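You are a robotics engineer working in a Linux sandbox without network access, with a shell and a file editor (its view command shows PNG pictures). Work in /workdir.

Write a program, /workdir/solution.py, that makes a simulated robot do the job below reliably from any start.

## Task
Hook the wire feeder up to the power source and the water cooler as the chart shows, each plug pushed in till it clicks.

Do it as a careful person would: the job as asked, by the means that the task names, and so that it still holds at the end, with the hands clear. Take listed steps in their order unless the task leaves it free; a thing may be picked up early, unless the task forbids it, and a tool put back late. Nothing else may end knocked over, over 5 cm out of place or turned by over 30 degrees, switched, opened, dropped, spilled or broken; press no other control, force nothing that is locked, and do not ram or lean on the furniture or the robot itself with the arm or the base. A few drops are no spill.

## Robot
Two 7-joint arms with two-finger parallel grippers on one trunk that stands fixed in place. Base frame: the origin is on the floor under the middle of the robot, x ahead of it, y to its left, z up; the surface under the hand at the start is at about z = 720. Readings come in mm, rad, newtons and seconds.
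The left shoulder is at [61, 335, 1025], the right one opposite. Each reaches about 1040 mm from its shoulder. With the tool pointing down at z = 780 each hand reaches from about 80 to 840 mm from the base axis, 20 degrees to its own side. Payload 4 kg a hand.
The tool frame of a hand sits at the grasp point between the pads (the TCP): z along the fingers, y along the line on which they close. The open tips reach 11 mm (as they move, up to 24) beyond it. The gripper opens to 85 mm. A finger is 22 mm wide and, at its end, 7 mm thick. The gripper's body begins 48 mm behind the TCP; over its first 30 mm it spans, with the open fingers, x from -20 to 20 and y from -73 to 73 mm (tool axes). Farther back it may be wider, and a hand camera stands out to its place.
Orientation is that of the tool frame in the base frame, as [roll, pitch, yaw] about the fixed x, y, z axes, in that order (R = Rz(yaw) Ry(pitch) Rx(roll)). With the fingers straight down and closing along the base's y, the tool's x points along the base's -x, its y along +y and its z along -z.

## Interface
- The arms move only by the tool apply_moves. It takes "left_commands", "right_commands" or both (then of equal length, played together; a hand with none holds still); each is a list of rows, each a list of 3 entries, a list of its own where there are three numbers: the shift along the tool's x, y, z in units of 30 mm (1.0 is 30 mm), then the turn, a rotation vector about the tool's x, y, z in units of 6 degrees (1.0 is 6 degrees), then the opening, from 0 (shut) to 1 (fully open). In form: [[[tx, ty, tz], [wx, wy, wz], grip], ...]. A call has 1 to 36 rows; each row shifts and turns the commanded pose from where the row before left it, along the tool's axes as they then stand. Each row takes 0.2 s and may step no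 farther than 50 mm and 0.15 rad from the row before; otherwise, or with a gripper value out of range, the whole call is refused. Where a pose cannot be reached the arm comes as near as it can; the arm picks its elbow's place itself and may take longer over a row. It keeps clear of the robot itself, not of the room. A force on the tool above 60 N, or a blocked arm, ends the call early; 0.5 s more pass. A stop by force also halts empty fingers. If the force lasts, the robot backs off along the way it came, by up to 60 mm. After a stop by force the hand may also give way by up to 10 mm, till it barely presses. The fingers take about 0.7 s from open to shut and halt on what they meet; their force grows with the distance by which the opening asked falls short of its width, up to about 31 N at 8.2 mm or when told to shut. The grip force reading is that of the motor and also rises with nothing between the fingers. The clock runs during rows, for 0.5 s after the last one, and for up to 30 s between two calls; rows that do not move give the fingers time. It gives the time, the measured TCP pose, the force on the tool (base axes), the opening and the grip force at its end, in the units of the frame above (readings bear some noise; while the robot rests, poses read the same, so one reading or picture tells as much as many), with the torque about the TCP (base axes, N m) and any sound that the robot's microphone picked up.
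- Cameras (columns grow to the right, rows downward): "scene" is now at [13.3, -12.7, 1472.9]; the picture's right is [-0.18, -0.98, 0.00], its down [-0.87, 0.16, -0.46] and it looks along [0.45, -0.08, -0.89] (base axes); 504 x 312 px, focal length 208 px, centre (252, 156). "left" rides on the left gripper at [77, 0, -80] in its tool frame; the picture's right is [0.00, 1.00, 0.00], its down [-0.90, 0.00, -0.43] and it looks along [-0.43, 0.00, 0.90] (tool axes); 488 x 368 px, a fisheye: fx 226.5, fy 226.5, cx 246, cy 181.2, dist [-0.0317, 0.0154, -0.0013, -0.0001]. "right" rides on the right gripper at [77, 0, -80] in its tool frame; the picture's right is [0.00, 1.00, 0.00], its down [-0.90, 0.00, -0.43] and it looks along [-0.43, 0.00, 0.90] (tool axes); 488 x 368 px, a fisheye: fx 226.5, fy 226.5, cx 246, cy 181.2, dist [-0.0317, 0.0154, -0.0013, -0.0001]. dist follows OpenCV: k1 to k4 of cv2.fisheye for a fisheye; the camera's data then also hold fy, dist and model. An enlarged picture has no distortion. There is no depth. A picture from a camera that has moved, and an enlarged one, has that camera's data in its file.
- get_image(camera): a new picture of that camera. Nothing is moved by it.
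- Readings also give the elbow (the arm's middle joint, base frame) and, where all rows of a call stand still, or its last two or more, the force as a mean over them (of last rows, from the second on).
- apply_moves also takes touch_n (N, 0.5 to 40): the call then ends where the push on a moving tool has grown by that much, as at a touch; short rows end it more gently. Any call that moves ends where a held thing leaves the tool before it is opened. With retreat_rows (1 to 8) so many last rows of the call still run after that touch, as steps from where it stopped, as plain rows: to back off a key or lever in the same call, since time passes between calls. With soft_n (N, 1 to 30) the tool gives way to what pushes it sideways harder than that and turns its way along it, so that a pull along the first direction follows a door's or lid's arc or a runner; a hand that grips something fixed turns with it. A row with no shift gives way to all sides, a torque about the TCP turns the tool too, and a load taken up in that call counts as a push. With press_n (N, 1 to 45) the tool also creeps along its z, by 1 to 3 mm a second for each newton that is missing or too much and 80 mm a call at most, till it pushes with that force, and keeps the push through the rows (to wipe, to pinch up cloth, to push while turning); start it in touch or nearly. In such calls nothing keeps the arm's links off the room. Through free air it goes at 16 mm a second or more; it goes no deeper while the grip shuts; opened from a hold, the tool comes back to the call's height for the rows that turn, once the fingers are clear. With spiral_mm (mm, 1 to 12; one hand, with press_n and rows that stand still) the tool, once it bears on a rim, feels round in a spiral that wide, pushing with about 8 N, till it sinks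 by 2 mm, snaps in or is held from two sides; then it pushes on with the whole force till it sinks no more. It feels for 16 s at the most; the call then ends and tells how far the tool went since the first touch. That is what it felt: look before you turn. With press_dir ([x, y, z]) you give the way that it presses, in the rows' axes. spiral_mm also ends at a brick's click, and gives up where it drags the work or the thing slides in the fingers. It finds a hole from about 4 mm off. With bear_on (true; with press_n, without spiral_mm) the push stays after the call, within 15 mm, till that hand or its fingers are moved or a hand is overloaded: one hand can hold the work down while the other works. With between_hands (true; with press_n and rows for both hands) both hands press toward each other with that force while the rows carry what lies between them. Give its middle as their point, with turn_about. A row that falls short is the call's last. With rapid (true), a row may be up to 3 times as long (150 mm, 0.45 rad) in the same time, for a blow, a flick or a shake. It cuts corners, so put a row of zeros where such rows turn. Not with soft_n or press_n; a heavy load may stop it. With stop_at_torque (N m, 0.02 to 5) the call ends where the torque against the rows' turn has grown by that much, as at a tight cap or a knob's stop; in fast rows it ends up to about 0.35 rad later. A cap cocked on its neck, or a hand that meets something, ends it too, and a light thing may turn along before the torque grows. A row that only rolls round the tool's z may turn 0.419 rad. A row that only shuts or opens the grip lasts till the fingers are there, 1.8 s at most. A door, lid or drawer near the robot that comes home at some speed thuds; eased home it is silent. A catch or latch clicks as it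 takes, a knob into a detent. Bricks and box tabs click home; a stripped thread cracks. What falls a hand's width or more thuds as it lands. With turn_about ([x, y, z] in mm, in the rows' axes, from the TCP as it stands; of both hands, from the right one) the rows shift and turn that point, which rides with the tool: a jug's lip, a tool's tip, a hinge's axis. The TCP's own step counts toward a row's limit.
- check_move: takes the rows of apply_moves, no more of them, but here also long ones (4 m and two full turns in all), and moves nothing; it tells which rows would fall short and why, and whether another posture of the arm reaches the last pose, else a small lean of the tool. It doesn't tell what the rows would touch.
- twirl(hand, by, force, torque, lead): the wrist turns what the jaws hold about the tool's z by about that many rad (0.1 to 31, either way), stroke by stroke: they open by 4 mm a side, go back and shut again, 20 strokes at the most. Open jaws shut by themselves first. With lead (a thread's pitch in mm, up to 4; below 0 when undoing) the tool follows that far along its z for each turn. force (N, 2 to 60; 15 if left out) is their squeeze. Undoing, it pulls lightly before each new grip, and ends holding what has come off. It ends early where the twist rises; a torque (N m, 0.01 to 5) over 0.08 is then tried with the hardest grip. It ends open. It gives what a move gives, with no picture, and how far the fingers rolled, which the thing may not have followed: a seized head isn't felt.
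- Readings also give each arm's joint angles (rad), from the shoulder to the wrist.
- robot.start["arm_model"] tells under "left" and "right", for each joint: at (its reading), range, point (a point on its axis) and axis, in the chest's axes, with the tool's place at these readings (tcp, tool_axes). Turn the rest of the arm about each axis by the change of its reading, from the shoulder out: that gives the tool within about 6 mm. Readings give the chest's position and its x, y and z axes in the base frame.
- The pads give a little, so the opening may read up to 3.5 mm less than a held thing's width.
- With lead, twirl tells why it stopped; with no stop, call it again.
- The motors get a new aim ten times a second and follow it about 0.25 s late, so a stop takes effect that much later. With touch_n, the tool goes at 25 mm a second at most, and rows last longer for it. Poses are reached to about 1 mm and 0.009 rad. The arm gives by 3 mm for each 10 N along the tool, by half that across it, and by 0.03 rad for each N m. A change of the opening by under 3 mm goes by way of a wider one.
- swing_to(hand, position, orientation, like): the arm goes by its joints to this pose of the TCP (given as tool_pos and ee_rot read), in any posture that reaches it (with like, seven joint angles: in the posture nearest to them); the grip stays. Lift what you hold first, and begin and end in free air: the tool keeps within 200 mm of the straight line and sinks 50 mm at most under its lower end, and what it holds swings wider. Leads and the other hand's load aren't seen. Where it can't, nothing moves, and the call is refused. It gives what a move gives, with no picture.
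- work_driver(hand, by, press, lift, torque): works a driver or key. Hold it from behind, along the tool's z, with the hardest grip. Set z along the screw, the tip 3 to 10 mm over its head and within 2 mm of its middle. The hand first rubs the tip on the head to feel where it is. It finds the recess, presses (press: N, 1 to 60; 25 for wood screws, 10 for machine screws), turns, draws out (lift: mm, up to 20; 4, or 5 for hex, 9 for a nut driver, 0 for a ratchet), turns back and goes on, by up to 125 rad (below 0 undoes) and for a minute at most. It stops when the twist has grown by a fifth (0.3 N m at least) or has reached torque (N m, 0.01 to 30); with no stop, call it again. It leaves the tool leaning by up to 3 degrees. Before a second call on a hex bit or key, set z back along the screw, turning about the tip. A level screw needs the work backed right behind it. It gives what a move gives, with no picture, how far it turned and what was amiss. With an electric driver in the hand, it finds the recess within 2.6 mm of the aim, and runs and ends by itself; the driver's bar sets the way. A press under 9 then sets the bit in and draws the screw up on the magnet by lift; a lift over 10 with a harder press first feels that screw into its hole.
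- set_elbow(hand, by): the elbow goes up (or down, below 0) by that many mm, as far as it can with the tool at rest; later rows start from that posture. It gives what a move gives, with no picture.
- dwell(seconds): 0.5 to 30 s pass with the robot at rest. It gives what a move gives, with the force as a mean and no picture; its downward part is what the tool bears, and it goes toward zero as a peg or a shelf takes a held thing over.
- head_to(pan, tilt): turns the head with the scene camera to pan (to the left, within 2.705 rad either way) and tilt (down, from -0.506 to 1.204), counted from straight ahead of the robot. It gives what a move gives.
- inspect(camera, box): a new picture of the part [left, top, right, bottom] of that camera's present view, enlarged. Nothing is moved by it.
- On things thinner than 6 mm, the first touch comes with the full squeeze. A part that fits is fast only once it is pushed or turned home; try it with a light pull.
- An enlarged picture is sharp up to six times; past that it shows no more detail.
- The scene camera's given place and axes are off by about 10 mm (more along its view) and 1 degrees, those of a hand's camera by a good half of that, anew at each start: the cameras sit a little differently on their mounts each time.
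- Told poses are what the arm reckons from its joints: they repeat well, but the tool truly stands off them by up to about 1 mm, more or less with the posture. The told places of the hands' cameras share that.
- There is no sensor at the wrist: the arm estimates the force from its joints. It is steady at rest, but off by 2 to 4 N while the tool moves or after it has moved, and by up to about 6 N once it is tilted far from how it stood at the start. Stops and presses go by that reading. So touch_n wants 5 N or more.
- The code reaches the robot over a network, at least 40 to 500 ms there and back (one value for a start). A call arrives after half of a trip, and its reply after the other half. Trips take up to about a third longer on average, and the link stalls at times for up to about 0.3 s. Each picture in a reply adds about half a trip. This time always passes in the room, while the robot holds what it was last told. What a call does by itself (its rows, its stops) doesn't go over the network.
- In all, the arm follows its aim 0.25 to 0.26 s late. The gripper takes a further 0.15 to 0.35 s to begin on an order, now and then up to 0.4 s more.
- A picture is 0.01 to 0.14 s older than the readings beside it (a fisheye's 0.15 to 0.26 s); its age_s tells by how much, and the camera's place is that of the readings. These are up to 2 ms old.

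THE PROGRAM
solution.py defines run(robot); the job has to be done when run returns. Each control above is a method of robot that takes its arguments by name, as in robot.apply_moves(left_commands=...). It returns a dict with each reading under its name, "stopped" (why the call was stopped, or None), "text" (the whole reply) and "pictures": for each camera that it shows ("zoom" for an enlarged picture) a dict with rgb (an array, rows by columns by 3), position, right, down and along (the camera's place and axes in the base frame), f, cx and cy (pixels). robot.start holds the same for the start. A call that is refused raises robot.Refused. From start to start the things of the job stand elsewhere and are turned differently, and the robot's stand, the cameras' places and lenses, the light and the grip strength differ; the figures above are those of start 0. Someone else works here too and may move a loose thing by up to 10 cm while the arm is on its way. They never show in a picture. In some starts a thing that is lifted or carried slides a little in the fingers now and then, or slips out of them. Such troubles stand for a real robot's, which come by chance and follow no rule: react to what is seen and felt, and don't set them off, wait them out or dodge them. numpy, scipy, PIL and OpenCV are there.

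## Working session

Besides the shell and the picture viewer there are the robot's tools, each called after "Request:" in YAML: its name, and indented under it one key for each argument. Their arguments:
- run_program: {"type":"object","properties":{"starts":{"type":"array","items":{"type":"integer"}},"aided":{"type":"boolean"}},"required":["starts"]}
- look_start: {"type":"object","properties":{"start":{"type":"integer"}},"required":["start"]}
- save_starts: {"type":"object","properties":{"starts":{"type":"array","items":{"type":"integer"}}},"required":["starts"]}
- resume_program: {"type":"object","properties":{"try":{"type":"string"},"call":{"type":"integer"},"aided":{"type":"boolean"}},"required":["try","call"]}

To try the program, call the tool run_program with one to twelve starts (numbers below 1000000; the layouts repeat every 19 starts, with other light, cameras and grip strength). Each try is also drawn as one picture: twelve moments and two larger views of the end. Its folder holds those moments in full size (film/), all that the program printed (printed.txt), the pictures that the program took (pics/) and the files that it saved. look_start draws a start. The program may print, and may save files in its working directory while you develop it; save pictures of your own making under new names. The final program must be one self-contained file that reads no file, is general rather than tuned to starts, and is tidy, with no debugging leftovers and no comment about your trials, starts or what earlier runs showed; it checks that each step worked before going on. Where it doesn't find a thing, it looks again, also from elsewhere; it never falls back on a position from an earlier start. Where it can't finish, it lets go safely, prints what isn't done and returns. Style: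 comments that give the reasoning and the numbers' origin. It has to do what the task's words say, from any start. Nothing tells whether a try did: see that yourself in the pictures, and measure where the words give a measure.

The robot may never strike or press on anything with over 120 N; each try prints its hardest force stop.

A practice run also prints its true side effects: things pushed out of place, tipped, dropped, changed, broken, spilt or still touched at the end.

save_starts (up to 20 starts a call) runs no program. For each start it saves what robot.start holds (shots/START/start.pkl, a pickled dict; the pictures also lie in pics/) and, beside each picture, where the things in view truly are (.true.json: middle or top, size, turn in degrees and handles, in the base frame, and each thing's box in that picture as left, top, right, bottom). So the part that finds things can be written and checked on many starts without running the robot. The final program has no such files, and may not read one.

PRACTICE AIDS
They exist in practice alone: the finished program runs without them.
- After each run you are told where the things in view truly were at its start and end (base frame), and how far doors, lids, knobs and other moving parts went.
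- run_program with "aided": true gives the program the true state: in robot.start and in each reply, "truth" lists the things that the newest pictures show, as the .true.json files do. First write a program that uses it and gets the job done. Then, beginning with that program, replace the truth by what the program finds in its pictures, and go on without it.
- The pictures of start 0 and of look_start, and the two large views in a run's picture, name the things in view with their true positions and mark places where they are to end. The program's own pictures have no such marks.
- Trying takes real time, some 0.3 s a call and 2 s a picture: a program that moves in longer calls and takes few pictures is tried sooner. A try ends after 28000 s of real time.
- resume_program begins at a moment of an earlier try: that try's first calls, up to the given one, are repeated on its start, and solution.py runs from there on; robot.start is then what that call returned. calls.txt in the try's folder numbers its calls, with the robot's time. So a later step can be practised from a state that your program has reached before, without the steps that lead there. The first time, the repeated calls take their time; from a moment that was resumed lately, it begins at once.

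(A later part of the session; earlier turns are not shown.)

```bash
cd /workdir && sed -n 1,420p solution.py
```

```text
"""Hook the wire feeder up to the power source and the water cooler.

The chart joins like with like (POWER black, CONTROL yellow, COLD blue, HOT red), and every socket
is ringed in the colour of its lead.  The program

1. finds the eight rings with the head camera, then measures them with each hand's camera, which
   also tells how that camera really sits on its mount;
2. takes one plug at a time: looks for the loose plugs afresh (a lead moves whenever one of its ends
   is carried), grips the best placed one, measures how it sits in the fingers, and pushes it into
   its socket till it clicks; a plug that is hemmed in is first drawn into the open by its cable;
3. looks at all the sockets once more, mends what is amiss, and draws the hands back.

Lengths are in mm, angles in rad, forces in N; places are in the base frame unless said otherwise.
"""
from collections import namedtuple
from itertools import product

import cv2
import numpy as np
from scipy.optimize import least_squares
from scipy.spatial import cKDTree
from scipy.spatial.transform import Rotation

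# ---------------------------------------------------------------------------------------------
# The equipment.  Its sizes were measured by triangulation in enlarged hand-camera pictures.
# ---------------------------------------------------------------------------------------------
BENCH_Z = 720.0          # nominal bench height, from the robot's description
SOCKET_UP = 50.0         # socket centres above the bench
LEDGE_UP = 80.0          # top of the ledge that carries the socket panel
LEDGE_DEPTH = 60.0       # from the panel back to the machine's tall front
RING_RADIUS = 14.3

# For each machine: its middle's offset to the left of the feeder's (a guide for the search only),
# and its sockets with their offsets to the left of its own middle.
MACHINES = {
    'power source': (300.0, {'black': 40.0, 'yellow': -40.0}),
    'wire feeder': (0.0, {'yellow': 105.0, 'black': 35.0, 'blue': -35.0, 'red': -105.0}),
    'water cooler': (-300.0, {'red': 40.0, 'blue': -40.0}),
}

# The chart: each lead with the machines that it joins (left one first), the hand on that side, and
# the radii of its plug's body (to the corners) and pin.
Lead = namedtuple('Lead', 'machines hand radius pin_radius')
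LEADS = {
    'yellow': Lead(('power source', 'wire feeder'), 'left', 11.0, 5.5),
    'black': Lead(('power source', 'wire feeder'), 'left', 12.0, 4.5),
    'red': Lead(('wire feeder', 'water cooler'), 'right', 10.0, 3.0),
    'blue': Lead(('wire feeder', 'water cooler'), 'right', 10.0, 3.0),
}

# A plug is an eight-sided body with a pin in front and a conical boot behind.
TO_FLATS = np.cos(np.pi / 8)
HALF_BODY = 21.0
PIN_LENGTH = 14.0
BOOT_LENGTH = 14.0
CABLE_RADIUS = 4.0

UP = np.array([0.0, 0.0, 1.0])
CAMERA_IN_TOOL = np.array([77.0, 0.0, -80.0])
FINGERS_DOWN = np.diag([-1.0, 1.0, -1.0])     # the hand's camera is then on the robot's side


def unit(v):
    return v / np.linalg.norm(v, axis=-1, keepdims=True)


def turned(yaw, rise=0.0, roll=0.0):
    """The frame whose x heads by yaw, climbs by rise, and is rolled about itself by roll."""
    return Rotation.from_euler('ZYX', [yaw, -rise, roll]).as_matrix()


def tool_frame(yaw=0.0, rise=0.0, roll=0.0):
    """Fingers down, turned as a whole; with rise > 0 they point ahead and the wrist leans back."""
    return turned(yaw, rise, roll) @ FINGERS_DOWN


def wrapped(angle, about=0.0):
    return (angle - about + np.pi) % (2 * np.pi) - np.pi + about


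class Machine:
    """A socket panel: its middle at socket height, and the heading of its inward normal."""

    def __init__(self, name, middle, yaw=0.0):
        self.name, self.middle, self.yaw = name, np.array(middle, float), yaw
        self.offsets = MACHINES[name][1]

    @property
    def frame(self):
        return turned(self.yaw)

    def socket(self, colour):
        return self.middle + self.frame[:, 1] * self.offsets[colour]


# ---------------------------------------------------------------------------------------------
# Pictures
# ---------------------------------------------------------------------------------------------
class View:
    """A picture with its camera.  mount (shift, rotation vector; camera axes) corrects the told pose."""

    def __init__(self, picture, mount=None):
        self.rgb = np.asarray(picture['rgb'], np.float32)
        self.size = np.array(self.rgb.shape[1::-1])
        self.told_pos = np.array(picture['position'], float)
        u, _, vt = np.linalg.svd(np.array([picture['right'], picture['down'], picture['along']], float).T)
        self.told_axes = u @ vt
        self.focal = np.array([picture['f'], picture.get('fy', picture['f'])])
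        self.centre = np.array([picture['cx'], picture['cy']])
        self.fisheye = np.array(picture['dist']) if picture.get('model') == 'fisheye' else None
        self.remount(np.zeros(6) if mount is None else mount)

    def remount(self, mount):
        self.pos = self.told_pos + self.told_axes @ mount[:3]
        self.axes = self.told_axes @ Rotation.from_rotvec(mount[3:]).as_matrix()

    def project(self, points):
        q = (np.asarray(points) - self.pos) @ self.axes
        if self.fisheye is None:
            return q[..., :2] / np.maximum(q[..., 2:], 1e-3) * self.focal + self.centre
        radial = np.maximum(np.linalg.norm(q[..., :2], axis=-1, keepdims=True), 1e-9)
        angle = np.arctan2(radial, q[..., 2:])
        bent = angle * np.polyval([*self.fisheye[::-1], 1.0], angle ** 2)
        return q[..., :2] / radial * bent * self.focal + self.centre

    def shows(self, pixels, margin=2):
        inside = np.all((pixels > margin) & (pixels < self.size - margin), axis=-1)
        if self.fisheye is not None:         # the image circle ends about 1.05 rad off the axis
            inside &= np.linalg.norm((pixels - self.centre) / self.focal, axis=-1) < 1.0
        return inside

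    def sample(self, pixels, image=None):
        """Interpolated values of the picture, or of a map of its size; pixel centres are at +0.5."""
        image = self.rgb if image is None else image
        grid = np.clip(pixels - 0.5, -10, 2000).astype(np.float32)
        values = cv2.remap(image, grid.reshape(-1, grid.shape[-2], 2), None, cv2.INTER_LINEAR)
        return values.reshape(grid.shape[:-1] + image.shape[2:])

    def box_round(self, points):
        """The box for inspect that holds these points."""
        pixels = self.project(points).reshape(-1, 2)
        low = np.clip(pixels.min(0), 0, self.size - 30)
        high = np.clip(pixels.max(0), low + 30, self.size)
        return [int(v) for v in (*low, *high)]


def level_grid(xs, ys, z):
    return np.stack(np.broadcast_arrays(xs[:, None], ys[None, :], z), axis=-1).astype(float)


def corners(middle, half):
    return np.asarray(middle) + np.array(np.meshgrid(*[[-h, h] for h in half])).reshape(3, -1).T


# ---------------------------------------------------------------------------------------------
# Finding the sockets
# ---------------------------------------------------------------------------------------------
# A ring's red, green and blue as parts of those of the white panel round it.
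RING_TINT = {'black': (0.27, 0.27, 0.27), 'yellow': (0.98, 0.82, 0.30),
             'blue': (0.38, 0.55, 0.92), 'red': (1.00, 0.38, 0.33)}


def find_machine(view, name, near, reach, colours=tuple(LEADS)):
    """Search round near (+- reach in x and y) for the machine's rings of these colours; None if unseen.

    The picture is laid onto the level plane at socket height.  Seen from about 45 degrees above, a
    ring stays nearly round there, so each place is scored by its colour against its surround.
    """
    step, rim = 2.0, 140.0
    xs = near[0] + np.arange(-reach[0] - 30, reach[0] + 30.1, step)
    ys = near[1] + np.arange(-reach[1] - rim, reach[1] + rim + 0.1, step)
    flat = view.sample(view.project(level_grid(xs, ys, near[2])))
    dx, dy = np.mgrid[-12:13, -12:13] * step
    radius = np.hypot(dx, dy)

    def mean_over(mask):
        return cv2.filter2D(flat, -1, (mask / mask.sum()).astype(np.float32)) + 1.0

    ring = mean_over((radius > 5) & (radius < 11))
    band = (radius > 18) & (radius < 23)
    sides = [mean_over(band & (dy > 2 * abs(dx))), mean_over(band & (-dy > 2 * abs(dx))),
             mean_over(band & (-dx > abs(dy)))]          # the label stands on the fourth side
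    total = np.zeros(flat.shape[:2], np.float32)
    offsets = {colour: offset for colour, offset in MACHINES[name][1].items() if colour in colours}
    for colour, offset in offsets.items():
        misfit = np.max([np.sum((ring / side - RING_TINT[colour]) ** 2, -1) for side in sides], axis=0)
        score = np.exp(-misfit / 0.15).astype(np.float32)
        # Some slack, as a machine may stand askew and the camera's told place is rough.
        score = 0.8 * cv2.dilate(score, np.ones((7, 5), np.uint8)) + 0.2 * score
        total += np.roll(score, -round(offset / step), axis=1) / len(offsets)
    total[:, abs(ys - near[1]) > reach[1]] = 0
    i, j = np.unravel_index(np.argmax(total), total.shape)
    return Machine(name, [xs[i], ys[j], near[2]]) if total[i, j] > 0.55 else None


def measure_ring(view, guess, frame, reach=10):
    """The pixel of the centre of the ring near guess, from its outline; None unless it is seen whole."""
    across = frame[:, 1]
    span = np.arange(-17 - reach, 18 + reach)
    patch = view.project(guess + span[None, :, None] * across + span[:, None, None] * UP)
    if not view.shows(view.project(guess), margin=12):
        return None
    # The panel is bright in all three channels and every ring is dark in at least one.
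    template = (np.hypot(*np.mgrid[-17:18, -17:18]) > RING_RADIUS).astype(np.float32)
    match = cv2.matchTemplate(view.sample(patch).min(-1), template, cv2.TM_CCOEFF_NORMED)
    _, likeness, _, (col, row) = cv2.minMaxLoc(match)
    if likeness < 0.75:
        return None
    centre = guess + (col - reach) * across + (row - reach) * UP
    angles = np.linspace(0, 2 * np.pi, 48, endpoint=False)
    spokes = np.outer(np.cos(angles), across) + np.outer(np.sin(angles), UP)
    radii = RING_RADIUS + np.linspace(-3.5, 3.5, 29)
    basis = np.c_[np.cos(angles), np.sin(angles), np.ones_like(angles)]
    for _ in range(2):
        profile = view.sample(view.project(centre + spokes[:, None] * radii[:, None])).min(-1)
        inner, outer = profile[:, :3].mean(1), profile[:, -3:].mean(1)
        white = np.clip((profile - inner[:, None]) / np.maximum(outer - inner, 1)[:, None], 0, 1)
        edge = radii[-1] - 7.0 * white.mean(1)
        clear = outer - inner > 0.6 * np.median(outer - inner)
        if clear.sum() < 42:
            return None
        circle = np.linalg.lstsq(basis[clear], edge[clear], rcond=None)[0]
        centre = centre + circle[0] * across + circle[1] * UP
    return view.project(centre) if np.std((basis @ circle - edge)[clear]) < 0.4 else None


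def adjust(views, machines, mount):
    """Fit the camera's mount and the machines' poses to the rings seen in all the views.

    Returns the mount and the sightings that fit, as (view, machine, colour); the machines and the
    views are updated in place.
    """
    def apply(x):
        for view in views:
            view.remount(x[:6])
        for k, machine in enumerate(machines):
            machine.middle, machine.yaw = np.array([x[7 + 3 * k], x[8 + 3 * k], x[6]]), x[9 + 3 * k]

    start = np.r_[mount, machines[0].middle[2], np.ravel([[*m.middle[:2], m.yaw] for m in machines])]
    apply(start)
    seen = [(view, machine, colour, measure_ring(view, machine.socket(colour), machine.frame))
            for view in views for machine in machines for colour in machine.offsets]
    seen = [s for s in seen if s[3] is not None]
    if not seen:
        return mount, []

    def misfit(x):
        apply(x)
        pixels = [(view.project(machine.socket(colour)) - pixel) / 0.4 for view, machine, colour, pixel in seen]
        # What is known beforehand: a mount is off by about 6 mm (more along the view) and 0.6
        # degrees, the bench is near its told height, and the machines face the robot.
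        known = [x[:3] / [6, 6, 10], x[3:6] / 0.012, [(x[6] - BENCH_Z - SOCKET_UP) / 0.5], x[9::3] / 0.1,
                 (x[7:] - start[7:]) / 100]
        return np.concatenate(pixels + known)

    fit = least_squares(misfit, start, loss='soft_l1', f_scale=2.0, x_scale='jac')
    errors = np.linalg.norm(misfit(fit.x)[:2 * len(seen)].reshape(-1, 2), axis=1)
    return fit.x[:6], [s[:3] for s, error in zip(seen, errors) if error < 4]


# ---------------------------------------------------------------------------------------------
# Finding the plugs
# ---------------------------------------------------------------------------------------------
class Plug:
    """A plug's pose: the middle of its body, and a frame whose x points along the pin."""

    def __init__(self, colour, middle, frame, score=0.0):
        self.colour, self.middle, self.frame, self.score = colour, np.array(middle, float), frame, score
        self.radius = LEADS[colour].radius * TO_FLATS

    @property
    def axis(self):
        return self.frame[:, 0]

    @property
    def yaw(self):
        return np.arctan2(self.axis[1], self.axis[0])

    @property
    def rise(self):
        return np.arcsin(self.axis[2])

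    @property
    def tip(self):
        return self.middle + self.axis * (HALF_BODY + PIN_LENGTH)

    def place(self, local):
        return self.middle + np.asarray(local) @ self.frame.T

    def changed(self, x):
        """Shifted by x[:3] along its own axes, and turned by x[3:] about its own y and z."""
        turn = Rotation.from_rotvec([0, x[3], x[4]]).as_matrix()
        return Plug(self.colour, self.place(x[:3]), self.frame @ turn, self.score)


def ramp(value, low, high):
    return np.clip((value - low) / (high - low), 0, 1)


def bench_colour(rgb):
    """The colour of the tan bench, which fills most of every picture and so gives both the colour
    cast and the exposure.  In a bright picture its red is clipped, so blue has to give the exposure."""
    pixels = rgb[::3, ::3].reshape(-1, 3)
    r, g, b = pixels.T
    clipped = (r > 250) & (b > 0.5 * g) & (b < 0.9 * g)
    tan = (g / r > 0.70) & (g / r < 0.97) & (b / r > 0.42) & (b / r < 0.80) & (r > 0.4 * np.percentile(r, 95))
    plain = pixels[tan & ~clipped]
    cast = np.median(plain / plain[:, 2:], axis=0) if len(plain) > 200 else np.array([1.65, 1.38, 1.0])
    level = np.percentile(b[tan | clipped], 65) if np.sum(tan | clipped) > 200 else np.percentile(r, 90) / cast[0]
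    return (cast * level).astype(np.float32)


def colour_maps(view):
    """For each lead, how much each pixel looks like it (0 to 1), from its colour relative to the bench.

    On that scale the plugs are about: yellow (1.3, 1.25, 0.3), red (1.1, 0.38, 0.4), blue (0.32, 0.6,
    1.4), black (0.29, 0.31, 0.38).  Shade changes brightness but hardly the ratios used here.  The
    limits run midway between the colours measured on the plugs and on the bench.
    """
    if not hasattr(view, 'maps'):
        rgb = cv2.GaussianBlur(view.rgb, (0, 0), 0.7) + 3.0
        r, g, b = np.moveaxis(rgb / bench_colour(rgb), -1, 0)
        # Deep shade on the bench is as dark as the black lead, but warmer.
        dark = np.interp(b / r, [0.55, 0.8, 1.0, 1.15, 1.3], [0.2, 0.31, 0.41, 0.56, 0.62]).astype(np.float32)
        # A glint adds white, which is bluer than the bench, and burns out the plug's strongest channel.
        glint = ramp(rgb.max(-1), 215, 250)
        view.maps = {'yellow': ramp(b / g - 0.17 * glint, 0.7, 0.48) * ramp(g / r, 0.76, 0.85) * ramp(g, 0.22, 0.35),
                     'red': ramp(g / r - 0.25 * glint * ramp(b / g, 1.05, 1.2), 0.8, 0.6) * ramp(b / g, 0.65, 0.85) *
                     ramp(r, 0.2, 0.35),
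                     'blue': ramp(b / r, 1.7, 2.4) * ramp(b, 0.17, 0.3),
                     'black': ramp(r / dark, 1.15, 0.87) * ramp(b / r, 1.9, 1.55) * ramp(g / r, 0.7, 0.82)}
    return view.maps


def fingertip_reach(opening):
    """How far the tips reach beyond the TCP: they swing on an arc, from 11 mm (open) to 24 mm."""
    return 11.0 + np.sqrt(57.0 ** 2 - (opening / 2 - 6.5) ** 2) - 44.2


def hidden_by_hand(view):
    """The part of a hand camera's picture that its own gripper covers, a little oversize."""
    if not hasattr(view, 'covered'):
        mask = np.zeros(view.rgb.shape[:2], np.uint8)
        half, tip = view.opening / 2, fingertip_reach(view.opening)
        parts = [corners([0, 0, -70], [40, 75, 6])]
        for side in (-1, 1):
            pad = corners([0, side * (half + 5), tip - 18], [13, 7, 20])
            joint = corners([0, side * (half + 17), tip - 45], [16, 18, 10])
            knuckle = corners([0, side * 42, -70], [21, 33, 5])
            parts += [np.vstack([pad, joint]), np.vstack([joint, knuckle])]
        for part in parts:
            # Straight edges bend in a fisheye, so points between the corners are drawn too.
            part = ((part[:, None] + part[None]) / 2).reshape(-1, 3)
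            pixels = np.clip(view.project(view.tool_pos + part @ view.tool_frame.T), -5000, 5000)
            cv2.fillConvexPoly(mask, cv2.convexHull(pixels.astype(np.int32)), 1)
        view.covered = mask.astype(np.float32)
    return view.covered


def colour_at(views, colour, points):
    """The least likeness to the colour among the views that see each point (0 if none does).

    A view has no say where it is burnt out, or shows another lead, which may just be in front.
    """
    least, seen_at_all = np.ones(points.shape[:-1], np.float32), np.zeros(points.shape[:-1], bool)
    for view in views:
        pixels, maps = view.project(points), colour_maps(view)
        hidden = (hidden_by_hand(view) + (view.rgb[..., 1:].min(-1) > 235) +
                  sum(maps[other] for other in maps if other not in (colour, 'black')))
        seen = view.shows(pixels) & (view.sample(pixels, hidden) < 0.5)
        least = np.where(seen, np.minimum(least, view.sample(pixels, maps[colour])), least)
        seen_at_all |= seen
    return least * seen_at_all


def find_plugs(views, colour, xs, ys):
    """Rough poses of this colour's plugs over the grid xs, ys, the most plug-like first.

    The views are laid onto level planes at several heights; only at a thing's own height do they
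    agree.  A plug is a filled box there, clear on both sides, with its cable leaving at one end.
    """
    step, radius = xs[1] - xs[0], LEADS[colour].radius * TO_FLATS
    dx, dy = np.mgrid[-24:25, -24:25] * step
    yaws = np.arange(36) * np.pi / 18
    kernels = []
    for yaw in yaws:
        along, across = dx * np.cos(yaw) + dy * np.sin(yaw), abs(dy * np.cos(yaw) - dx * np.sin(yaw))
        body = abs(along) < HALF_BODY - 2
        parts = [(0.5, body & (across < radius / 2)), (0.5, body & (across >= radius / 2) & (across < radius - 1)),
                 (-0.5, body & (across > radius + 3) & (across < radius + 8)),
                 (-0.3, (along > HALF_BODY + 5) & (along < HALF_BODY + 22) & (across < 4)),
                 (-0.2, (along < -HALF_BODY - 5) & (along > -HALF_BODY - 14) & (across > 7) & (across < 14)),
                 (0.25, (along < -HALF_BODY - 3) & (along > -HALF_BODY - 20) & (across < 2.5))]
        kernels.append(sum(weight * part / part.sum() for weight, part in parts).astype(np.float32))
    heights = BENCH_Z + radius + np.array([0.0, 10, 20, 30, 40])
    scores = []
    for z in heights:
        layer = colour_at(views, colour, level_grid(xs, ys, z))
        lying = 0.03 * (z == heights[0])         # where the views can't tell, a plug lies on the bench
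        scores.append([cv2.filter2D(layer, -1, k, borderType=cv2.BORDER_CONSTANT) + lying for k in kernels])
    scores = np.array(scores)
    plugs = []
    while len(plugs) < 5:
        h, a, i, j = np.unravel_index(np.argmax(scores), scores.shape)
        if scores[h, a, i, j] < 0.62:
            break
        plugs.append(Plug(colour, [xs[i], ys[j], heights[h]], turned(yaws[a]), float(scores[h, a, i, j])))
        offset = (level_grid(xs, ys, heights[h]) - plugs[-1].middle) @ plugs[-1].frame
        scores[..., (abs(offset[..., 0]) < 36) & (abs(offset[..., 1]) < 15)] = 0
    return plugs


def outline(view, plug, rims, spacing):
    """Points (plug frame) along the outline of the convex body with these rims, and outward normals."""
    pixels = view.project(plug.place(rims))
    order = cv2.convexHull(pixels.astype(np.float32), returnPoints=False).ravel()
    points, normals = [], []
    for a, b in zip(order, np.roll(order, -1)):
        count = max(1, int(np.linalg.norm(rims[b] - rims[a]) / spacing))
        normal = unit((pixels[b] - pixels[a])[::-1] * [1, -1] + 1e-9)
```

```bash
cd /workdir && sed -n 420,900p solution.py
```

```text
        normal = unit((pixels[b] - pixels[a])[::-1] * [1, -1] + 1e-9)
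        normal *= np.sign(normal @ (pixels[a] - pixels.mean(0)))
        points += [rims[a] + (rims[b] - rims[a]) * t for t in (np.arange(count) + 0.5) / count]
        normals += [normal] * count
    return np.array(points), np.array(normals)


def prism(radius, first, last, sides, roll=0.0):
    angles = (np.arange(sides) + 0.5) * 2 * np.pi / sides + roll
    return np.array([(x, radius * np.cos(a), radius * np.sin(a)) for x in (first, last) for a in angles])


def find_edges(view, plug, points, normals, reach, of_body):
    """Where the picture's edge lies near each point along its normal, within reach mm.

    Gives the edge's pixel and a weight.  The body's outline has to have the lead's colour inside and
    something else outside; any other edge is just the steepest change of colour.
    """
    scale = view.focal[0] / np.linalg.norm(plug.middle - view.pos)         # pixels to a mm
    half = int(np.ceil(reach * scale)) + 3
    steps = np.arange(-half, half + 1.0)
    start = view.project(plug.place(points))
    lines = start[:, None] + steps[:, None] * normals[:, None]
    tangent = normals[:, None, ::-1] * [1, -1]
    rgb = sum(view.sample(lines + k * tangent) for k in (-1, 0, 1)) / 3
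    change = np.zeros(lines.shape[:2])
    change[:, 1:-1] = np.linalg.norm(rgb[:, 2:] - rgb[:, :-2], axis=-1)
    merit = change / (change + 12.0)
    if of_body:
        likeness = view.sample(lines, colour_maps(view)[plug.colour])
        merit *= np.clip(np.roll(likeness, 2, 1) - np.roll(likeness, -2, 1), 0, 1)
    merit *= np.exp(-0.5 * (steps / half) ** 2) * (abs(steps) <= half - 3)
    best = np.clip(merit.argmax(1), 3, 2 * half - 3)
    rows = np.arange(len(points))
    near = best[:, None] + np.arange(-2, 3)
    pull = change[rows[:, None], near] ** 2 + 1e-6
    edge = start + ((pull * steps[near]).sum(1) / pull.sum(1))[:, None] * normals
    return edge, ramp(merit[rows, best], 0.15, 0.5) * view.shows(edge)


def fit_plug(views, plug, slack, state='loose', roll=0.0):
    """Fit the plug's pose to its edges in the views; its score is then the part of them that fit.

    slack is the uncertainty of the given pose, as in Plug.changed.  A loose or seated plug is taken
    as round, as it may be rolled any way.  A held one is near enough for its corners to be used, and
    its pin and rear face too: they tell its pitch, which one view otherwise shows poorly.
    """
    first, total, held = plug, np.zeros(5), state == 'held'
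    radius = LEADS[plug.colour].radius
    body = prism(radius, -HALF_BODY, HALF_BODY, 8, roll) if held else prism(0.97 * radius, -HALF_BODY, HALF_BODY, 16)
    pin = prism(LEADS[plug.colour].pin_radius, HALF_BODY, HALF_BODY + PIN_LENGTH, 16)
    for reach in (7.0, 5.0, 3.0, 2.0, 1.2, 1.2):
        found = []
        for view in views:
            points, normals = outline(view, plug, body, 2.0)
            if held:                             # beside the pads the outline is lost in their shade
                clear = (points[:, 0] > HALF_BODY - 0.1) | (points[:, 0] < -13)
            else:
                clear = view.sample(view.project(plug.place(points))[None], hidden_by_hand(view))[0] < 0.5
            if state == 'seated':                # its front merges with the ring of the same colour
                clear &= points[:, 0] < 5
            groups = [(points[clear], normals[clear], True)]
            if held and reach <= 3:
                points, normals = outline(view, plug, pin, 1.5)
                past_body = cv2.convexHull(view.project(plug.place(body)).astype(np.float32))
                clear = np.array([cv2.pointPolygonTest(past_body, tuple(p), True) < -3
                                  for p in view.project(plug.place(points))])
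                groups.append((points[clear], normals[clear], False))
                points, normals = outline(view, plug, body[:8], 1.5)
                groups.append((points[points[:, 2] > 5], normals[points[:, 2] > 5], False))
            for points, normals, of_body in groups:
                if len(points):
                    found.append((view, points, normals, *find_edges(view, plug, points, normals, reach, of_body)))
        if not found:
            return Plug(first.colour, first.middle, first.frame)

        def distances(x):
            """From each model point to its edge, in mm at the plug."""
            moved = first.changed(x)
            return np.concatenate([np.sum((view.project(moved.place(points)) - edge) * normals, 1) *
                                   np.linalg.norm(moved.middle - view.pos) / view.focal[0]
                                   for view, points, normals, edge, _ in found])

        weights = np.concatenate([f[4] for f in found])
        noise = reach / (4 if held else 2)
        for _ in range(4):                       # Gauss-Newton, with stray edges weighted down
            errors = distances(total)
            slope = np.array([(distances(total + d) - errors) / 1e-4 for d in np.eye(5) * 1e-4]).T
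            trust = weights / (1 + (errors / noise) ** 2) ** 2 / noise ** 2
            prior = 1 / np.asarray(slack, float) ** 2
            total -= np.linalg.solve(slope.T @ (slope * trust[:, None]) + np.diag(prior),
                                     slope.T @ (trust * errors) + prior * total)
        plug = first.changed(total)
    plug.score = float(np.mean((weights > 0.3) / (1 + (distances(total) / (0.6 if held else 1.3)) ** 4)))
    return plug


def fit_loose(views, guess):
    """As fit_plug, but the plug is taken to lie flat on the bench unless the views speak against it."""
    free = fit_plug(views, guess, [10, 10, 10, 0.3, 0.3])
    # It is let down along the nearest camera's line of sight, so that it stays in place in that picture.
    sight = free.middle - min((view.pos for view in views), key=lambda pos: np.linalg.norm(pos - free.middle))
    middle = free.middle + sight * (BENCH_Z + free.radius + 0.3 - free.middle[2]) / sight[2]
    flat = fit_plug(views, Plug(free.colour, middle, turned(free.yaw)), [10, 10, 0.2, 0.01, 0.3])
    return free if free.score > flat.score + 0.08 and free.middle[2] > flat.middle[2] + 2.5 else flat


def fit_held(view, guess):
    """As fit_plug, for a plug that the pads hold by its flats or its corners, and that may have slid."""
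    def best_of(guesses, slack, rolls):
        return max((fit_plug([view], plug, slack, 'held', roll) for plug in guesses for roll in rolls),
                   key=lambda plug: plug.score)

    rolls = np.arange(4) * np.pi / 16
    best = best_of([guess], [4, 2, 1.5, 0.08, 0.015], rolls)
    if best.score < 0.7:
        others = [guess.changed(np.array([along, 0, up, pitch, 0]))
                  for along in (0, -8, 8) for up in (0, -5) for pitch in (0, -0.25, 0.25)]
        slid = best_of([best_of(others, [8, 2, 5, 0.25, 0.015], rolls[::2])], [8, 2, 5, 0.25, 0.015], rolls)
        best = slid if slid.score > best.score + 0.05 else best
    return best


# ---------------------------------------------------------------------------------------------
# The arms
# ---------------------------------------------------------------------------------------------
class Trouble(Exception):
    """A step didn't work; the text says what was seen or felt."""


# Two postures for a hand that points down, elbow up (both arms read alike), each with the yaws that
# it then reaches, counted outward.  In the second the last joint stands near its stop; in the first
# the wrist is flipped over, which brings that joint to the middle of its range.
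POSTURES = [([-0.7, 0.5, -1.1, 1.6, 0.5 - np.pi, -1.4, 2.6 - np.pi], (-1.6, 1.9)),
            ([-0.7, 0.5, -1.1, 1.6, 0.5, 1.4, 2.6], (-0.8, 1.9))]


class Arm:
    """One arm with its camera.  Rows are steps from the commanded pose, so that is kept as aim."""

    def __init__(self, robot, side):
        self.robot, self.side = robot, side
        self.outward = 1.0 if side == 'left' else -1.0
        self.colours = [colour for colour, lead in LEADS.items() if lead.hand == side]
        self.yaw_range = POSTURES[-1][1]
        self.mount = np.zeros(6)
        self.machines = {}               # as measured by this arm, in whose reckoning they are used
        self.heard_click = False
        self.read(robot.start)
        self.aim_here()
        self.grip = min(self.width / 85.0, 1.0)
        self.lens = robot.start['pictures'][side]
        self.lens_tool = self.pos, self.frame

    def read(self, reply):
        if self.side + '_tool_pos' in reply:
            self.pos = np.array(reply[self.side + '_tool_pos'], float)
            self.frame = Rotation.from_euler('xyz', reply[self.side + '_ee_rot']).as_matrix()
            self.force = np.array(reply[self.side + '_force'], float)
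            self.width = reply[self.side + '_gripper_width']
        for line in reply['text'].splitlines():
            self.heard_click |= line.startswith('heard') and ('snap' in line or 'click' in line)
        return reply

    @property
    def holding(self):
        return self.width > 85 * self.grip + 2

    def aim_here(self):
        self.aim_pos, self.aim_frame = self.pos, self.frame

    @staticmethod
    def angles(frame):
        """Inverse of tool_frame."""
        return Rotation.from_matrix(frame @ FINGERS_DOWN).as_euler('ZYX') * [1, -1, 1]

    def rows_through(self, poses, step):
        """Rows from the aim through the poses, and the pose after each row."""
        rows, path = [], []
        pos, frame = self.aim_pos, self.aim_frame
        for goal_pos, goal_frame in poses:
            first_pos, first, last = pos, self.angles(frame), self.angles(goal_frame)
            # Turns keep pace with shifts and stay under the 0.15 rad that a row may take.
            count = int(np.ceil(max(np.linalg.norm(goal_pos - pos) / step,
                                    np.abs(last - first).sum() / min(0.13, 0.02 + step / 200), 1e-6)))
            for k in np.arange(1, count + 1) / count:
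                next_pos = first_pos + k * (goal_pos - first_pos)
                next_frame = tool_frame(*(first + k * (last - first)))
                turn = Rotation.from_matrix(frame.T @ next_frame).as_rotvec()
                rows.append([(frame.T @ (next_pos - pos) / 30).tolist(), (turn / np.radians(6)).tolist(), self.grip])
                pos, frame = next_pos, next_frame
                path.append((pos, frame))
        return rows, path

    def play(self, rows, **options):
        reply = self.read(self.robot.apply_moves(**{self.side + '_commands': rows}, **options))
        return reply

    def move(self, *poses, step=30.0, **options):
        """Go through (place, frame) poses in straight lines, step mm to a row; gives why it stopped, if so."""
        rows, path = self.rows_through([(np.asarray(p, float), f) for p, f in poses], step)
        for k in range(0, len(rows), 36):
            stopped = self.play(rows[k:k + 36], **options)['stopped']
            self.aim_pos, self.aim_frame = path[:k + 36][-1]
            # After a stop, or a pose out of reach, the robot counts on from where the tool is.
            if stopped or np.linalg.norm(self.pos - self.aim_pos) > 12 or self.twist_from(self.aim_frame) > 0.12:
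                self.aim_here()
                return stopped or 'it fell short'
        return None

    def twist_from(self, frame):
        return Rotation.from_matrix(self.frame.T @ frame).magnitude()

    def travel(self, *poses, step=30.0, **options):
        """A move through free air, which has to arrive."""
        for _ in range(2):
            stopped = self.move(*poses, step=step, **options)
            if stopped:
                raise Trouble(f'the {self.side} hand was stopped on its way: {stopped}')
            if np.linalg.norm(self.pos - poses[-1][0]) < 2.0 and self.twist_from(poses[-1][1]) < 0.02:
                return                           # twice what poses are reached to
            self.aim_here()
            poses = poses[-1:]

    def press(self, direction, force, **options):
        """Stand and push along a direction for 2.4 s."""
        self.play([[[0, 0, 0], [0, 0, 0], self.grip]] * 12, press_n=force,
                  press_dir=(self.aim_frame.T @ direction).tolist(), **options)
        self.aim_here()

    def set_opening(self, width):
        self.grip = float(np.clip(width / 85.0, 0, 1))
        self.play([[[0, 0, 0], [0, 0, 0], self.grip]])

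    def look(self, around=None):
        """A picture from the hand: the whole view, or an enlarged one that holds the given points."""
        if around is None:
            reply = self.robot.get_image(camera=self.side)
        else:
            pos, frame = self.lens_tool
            as_at_start = (np.asarray(around) - self.pos) @ self.frame @ frame.T + pos
            box = View(self.lens, self.mount).box_round(as_at_start)
            reply = self.robot.inspect(camera=self.side, box=box)
        self.read(reply)
        view = View(reply['pictures'][self.side if around is None else 'zoom'], self.mount)
        view.tool_pos, view.tool_frame, view.opening = self.pos, self.frame, self.width
        return view

    def raised(self, height):
        """The present pose, lifted to at least this height above the bench."""
        return np.array([*self.aim_pos[:2], max(self.aim_pos[2], BENCH_Z + height)]), self.aim_frame

    def take_posture(self):
        """Swing into the best posture that the robot finds a way to, high up and back from the machines."""
        self.move(([380, 350 * self.outward, BENCH_Z + 360], tool_frame()))
        orientation = Rotation.from_matrix(tool_frame()).as_euler('xyz').tolist()
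        for like, yaw_range in POSTURES:
            for x, y, up in [(380, 400, 360), (380, 280, 360), (300, 330, 300), (400, 330, 440)]:
                try:
                    reply = self.robot.swing_to(hand=self.side, position=[x, y * self.outward, BENCH_Z + up],
                                                orientation=orientation, like=like)
                except self.robot.Refused:
                    continue
                self.read(reply)
                self.aim_here()
                if np.all(abs(np.array(reply[self.side + '_joint angles'][4:]) - like[4:]) < 1.3):
                    self.yaw_range = yaw_range
                    return

    def park(self):
        """Up, then back to its own side: out of the head camera's view and of the other arm's way."""
        for height in (180, 300):
            if not self.move(self.raised(height), ([380, 430 * self.outward, BENCH_Z + 270], tool_frame()), step=40):
                return


# ---------------------------------------------------------------------------------------------
# The survey
# ---------------------------------------------------------------------------------------------
def spot_machines(robot, pan, tilt):
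    """Rough poses of the three machines from the head camera (good to about 30 mm)."""
    reply = robot.head_to(pan=pan, tilt=tilt)
    if 'scene' not in reply.get('pictures', {}):
        reply = robot.get_image(camera='scene')
    whole = View(reply['pictures']['scene'])

    def search(name, near, reach):
        box = whole.box_round(corners(near, [reach[0] + 30, reach[1] + 140, 20]))
        reply = robot.inspect(camera='scene', box=box)
        machine = find_machine(View(reply['pictures']['zoom']), name, near, reach)
        if machine is None:
            raise Trouble(f"the head camera didn't find the {name}'s sockets")
        return machine

    # The feeder is searched for in the whole stretch ahead that both arms reach, the others beside it.
    feeder = search('wire feeder', np.array([640.0, 0.0, BENCH_Z + SOCKET_UP]), (200, 200))
    return {name: feeder if name == feeder.name else search(name, feeder.middle + [0, offset, 0], (70, 70))
            for name, (offset, _) in MACHINES.items()}


def survey(arm, rough):
    """Measure the sockets on this arm's side together with the mount of its camera.

    Shifts of the hand alone would leave the camera's offset unknown, so the hand also turns and
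    leans between the pictures.
    """
    colours = arm.colours
    machines = [Machine(name, rough[name].middle) for name in LEADS[colours[0]].machines]
    outer, feeder = machines if arm.side == 'left' else machines[::-1]
    views = []

    def look_at(machine, back, up, yaw=0.0, rise=0.0):
        pair = np.mean([machine.socket(c) for c in colours], axis=0)
        yaw *= arm.outward
        arm.travel((pair + turned(yaw) @ [-back, 0, up], tool_frame(yaw, rise)), step=40)
        views.append(arm.look())
        return views[-1]

    # First from a distance that is safe in spite of the head camera's error.
    for machine in (outer, feeder):
        for back, up in [(100, 110), (80, 150), (130, 90)]:
            found = find_machine(look_at(machine, back, up), machine.name, machine.middle, (50, 50), colours)
            if found is not None:
                machine.middle = found.middle
                break
    arm.mount, seen = adjust(views, machines, arm.mount)
    if {m.name for _, m, _ in seen} != {m.name for m in machines}:
        raise Trouble(f"the {arm.side} hand's camera didn't find the sockets")
    # The turned views are taken with the fingertips above the ledge, whatever the mount's error.
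    stations = [(feeder, 60, 45, 0.0, 0.0), (feeder, 80, 70, 0.6, 0.0), (feeder, 80, 70, -0.45, 0.0),
                (outer, 90, 45, 0.0, 0.3), (outer, 80, 70, 0.6, 0.0), (outer, 70, 90, -0.45, -0.2),
                (outer, 60, 45, 0.0, 0.0)]
    for station in stations:
        look_at(*station)
        arm.mount, seen = adjust(views, machines, arm.mount)
    for machine in machines:
        if sum(m is machine for _, m, _ in seen) < 6:
            raise Trouble(f"the {machine.name}'s sockets couldn't be measured")
    arm.machines = {m.name: m for m in machines}


# ---------------------------------------------------------------------------------------------
# Room for the hand
# ---------------------------------------------------------------------------------------------
Grasp = namedtuple('Grasp', 'pos frame opening cost')


def hand_points(opening):
    """Points on the hand's outer surface, in its tool frame.

    The outline is from the robot's description and from the hand camera's pictures: the fingers
    thicken from 7 mm at the tip to the knuckles, which span 73 mm a side at any opening.
    """
    half, back = opening / 2, np.arange(0, 101, 4.0)
    knots = [0, 10, 30, 48, 68, 85]
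    wide = np.interp(back, knots, [11, 11, 12, 14, 20, 20])
    outer = np.interp(back, knots, [half + 7, half + 14, half + 18, half + 32, min(half + 48, 73), 73])
    z = fingertip_reach(opening) - back
    fingers = [np.c_[wide * a, side * (half + b * (outer - half)), z]
               for side in (-1, 1) for a in (-1, -0.5, 0, 0.5, 1) for b in (0, 0.33, 0.67, 1)]
    round_ = np.linspace(0, 2 * np.pi, 12, endpoint=False)
    wrist = [(48 * np.cos(a), 48 * np.sin(a), z) for a in round_ for z in (-78, -150, -230, -320)]
    return np.vstack([*fingers, wrist, corners(CAMERA_IN_TOOL, [28, 50, 30])])


def room_to_machines(points, machines):
    """The least distance to the machines, each taken as an endless wall with a ledge."""
    room = np.inf
    for machine in machines.values():
        x, _, z = ((points - machine.middle) @ machine.frame).T
        room = min(room, np.minimum(np.maximum(-x, z + SOCKET_UP - LEDGE_UP), LEDGE_DEPTH - x).min())
    return room


def balls(plug):
    """The plug, pin and boot as a row of balls (x, y, z, radius)."""
    along = np.arange(-HALF_BODY - BOOT_LENGTH, HALF_BODY + PIN_LENGTH, 4.0)
    radius = np.where(abs(along) < HALF_BODY - 4, plug.radius, CABLE_RADIUS + 1.5)
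    return np.c_[plug.middle + np.outer(along, plug.axis), radius]


def cable_balls(points):
    return np.c_[points, np.full(len(points), CABLE_RADIUS)]


def joined(groups):
    return np.vstack([np.zeros((0, 4)), *groups])


def seated_plug(machine, colour):
    """A plug that is home: its body bears on the panel."""
    return Plug(colour, machine.socket(colour) - machine.frame[:, 0] * HALF_BODY, machine.frame)


def seated_balls(machine, colour):
    """A plug that is home, with its half of the lead as far as that hangs in the air.  A lead is stiff
    and stands out in a half circle; a short one hardly sags, a long one reaches the bench."""
    plug = seated_plug(machine, colour)
    ends = {name: MACHINES[name][0] + MACHINES[name][1][colour] for name in LEADS[colour].machines}
    half_span = np.mean(list(ends.values())) - ends[machine.name]
    arc = np.linspace(0, np.pi / 2, 50)
    sag = np.interp(abs(half_span), [77, 152], [8, SOCKET_UP - CABLE_RADIUS])
    cable = np.c_[-HALF_BODY - BOOT_LENGTH - 0.93 * abs(half_span) * np.sin(arc), half_span * (1 - np.cos(arc)),
                  -sag * np.sin(arc) ** 2]
    return np.vstack([balls(plug), cable_balls(plug.place(cable[cable[:, 2] > -30]))])


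def plan_grasps(arm, middle, yaw, rise, radius, fixed, loose):
    """The ways to grip a round thing across its axis, the best first.

    The hand must clear the machines and the fixed balls, and should clear the loose ones.  Its
    camera stays on the cable's side and its wrist never leans toward the pin, since a plug could
    not be brought to its socket otherwise.
    """
    if not arm.yaw_range[0] <= yaw * arm.outward <= arm.yaw_range[1]:
        return []
    fixed, loose = [things[np.linalg.norm(things[:, :3] - middle, axis=1) < 150]
                    for things in (joined(fixed), joined(loose))]
    grasps, axis, shut = [], turned(yaw, rise)[:, 0], hand_points(2 * radius)
    for gap in (8.0, 4.0):                       # between each pad and the thing, on the way down
        opened = hand_points(2 * (radius + gap))
        hand = cKDTree(opened)
        # More than 3 mm ahead of a plug's middle, the pads could meet the panel before it is home.
        for lean, roll, along in product((0.1, 0.28, 0.45), (0.0, 0.25, -0.25), (0.0, -7.0, 3.0, -12.0)):
            frame = tool_frame(yaw, max(rise, 0) + lean, roll)
            # The fingers reach 8 mm past the axis, or less where the bench is in the way.
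            pos = middle + along * axis - frame[:, 2] * (fingertip_reach(2 * radius) - 8)
            lowest = pos[2] + (shut @ frame[2]).min()
            past = 8 - max(0.0, BENCH_Z + min(2.5, radius / 3) - lowest) / -frame[2, 2]
            pos = pos - frame[:, 2] * (8 - past)
            hard, soft = [np.min(hand.query((things[:, :3] - pos) @ frame)[0] - things[:, 3], initial=np.inf)
                          for things in (fixed, loose)]
            room = min(hard, room_to_machines(pos + opened @ frame.T, arm.machines))
            if room > 3 and past > 1:
                # A plain grip costs 0, and each mm that is missing from a comfortable margin about 1.
                cost = (max(0, 8 - room) + 2 * max(0, 2 - soft) + max(0, 5 - past) + 8 * (lean - 0.1) +
                        10 * abs(roll) + (along / 8) ** 2 + (8 - gap) / 3)
                grasps.append(Grasp(pos, frame, 2 * (radius + gap), cost))
    return sorted(grasps, key=lambda grasp: grasp.cost)


# ---------------------------------------------------------------------------------------------
# What lies on the bench
# ---------------------------------------------------------------------------------------------
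# Places for the hand, as (back from the panel, outward from the feeder's middle, up from the
# sockets).  The first set sees the whole of one arm's half; the others see it from elsewhere.
LOOKOUTS = [((130, 340, 180), (160, 185, 180), (130, 30, 180)),
            ((90, 420, 150), (110, 240, 140), (150, 100, 150)),
            ((170, 300, 150), (80, 130, 150), (140, -40, 150))]

# A find's merit is the sum of its scores for shape and for edges.  A bend or a crossing of cables
# stays under the first limit; a plug that is partly hidden or glints can sink to the second.
SURE_PLUG, LIKELY_PLUG = 1.4, 1.1


class Bench:
    """The plugs and cables on one arm's half of the bench."""

    def __init__(self, arm, views, clicked, hopeful=False):
        self.arm, self.views, self.feeder = arm, views, arm.machines['wire feeder']
        self.seated = {(name, colour): seated_balls(arm.machines[name], colour)
                       for name, colour in clicked if name in arm.machines}
        self.loose, self.half_in, self.cables = [], {}, {}
        for colour in LEADS:
            self.search(colour, LIKELY_PLUG if hopeful and colour in arm.colours else SURE_PLUG)

    def area(self, colour):
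        """The bench is about 290 mm deep in front of the panels.  The other arm's leads only matter
        near the feeder, where they may be in the way."""
        x, y, _ = self.feeder.middle
        outward = np.arange(-150, 560 if colour in self.arm.colours else 180, 2.5)
        return x + np.arange(-300, 10, 2.5), np.sort(y + self.arm.outward * outward)

    def search(self, colour, least_merit):
        xs, ys = self.area(colour)
        fits = [(guess, fit_loose(self.views, guess)) for guess in find_plugs(self.views, colour, xs, ys)]
        known = [seated_plug(self.arm.machines[name], colour) for name, c in self.seated if c == colour]
        open_ends, plugs = 2 - len(known), []
        for guess, plug in sorted(fits, key=lambda fit: -fit[0].score - fit[1].score):
            merit = guess.score + plug.score
            if merit < LIKELY_PLUG or any(np.linalg.norm(plug.middle - p.middle) < 16 for p in plugs):
```

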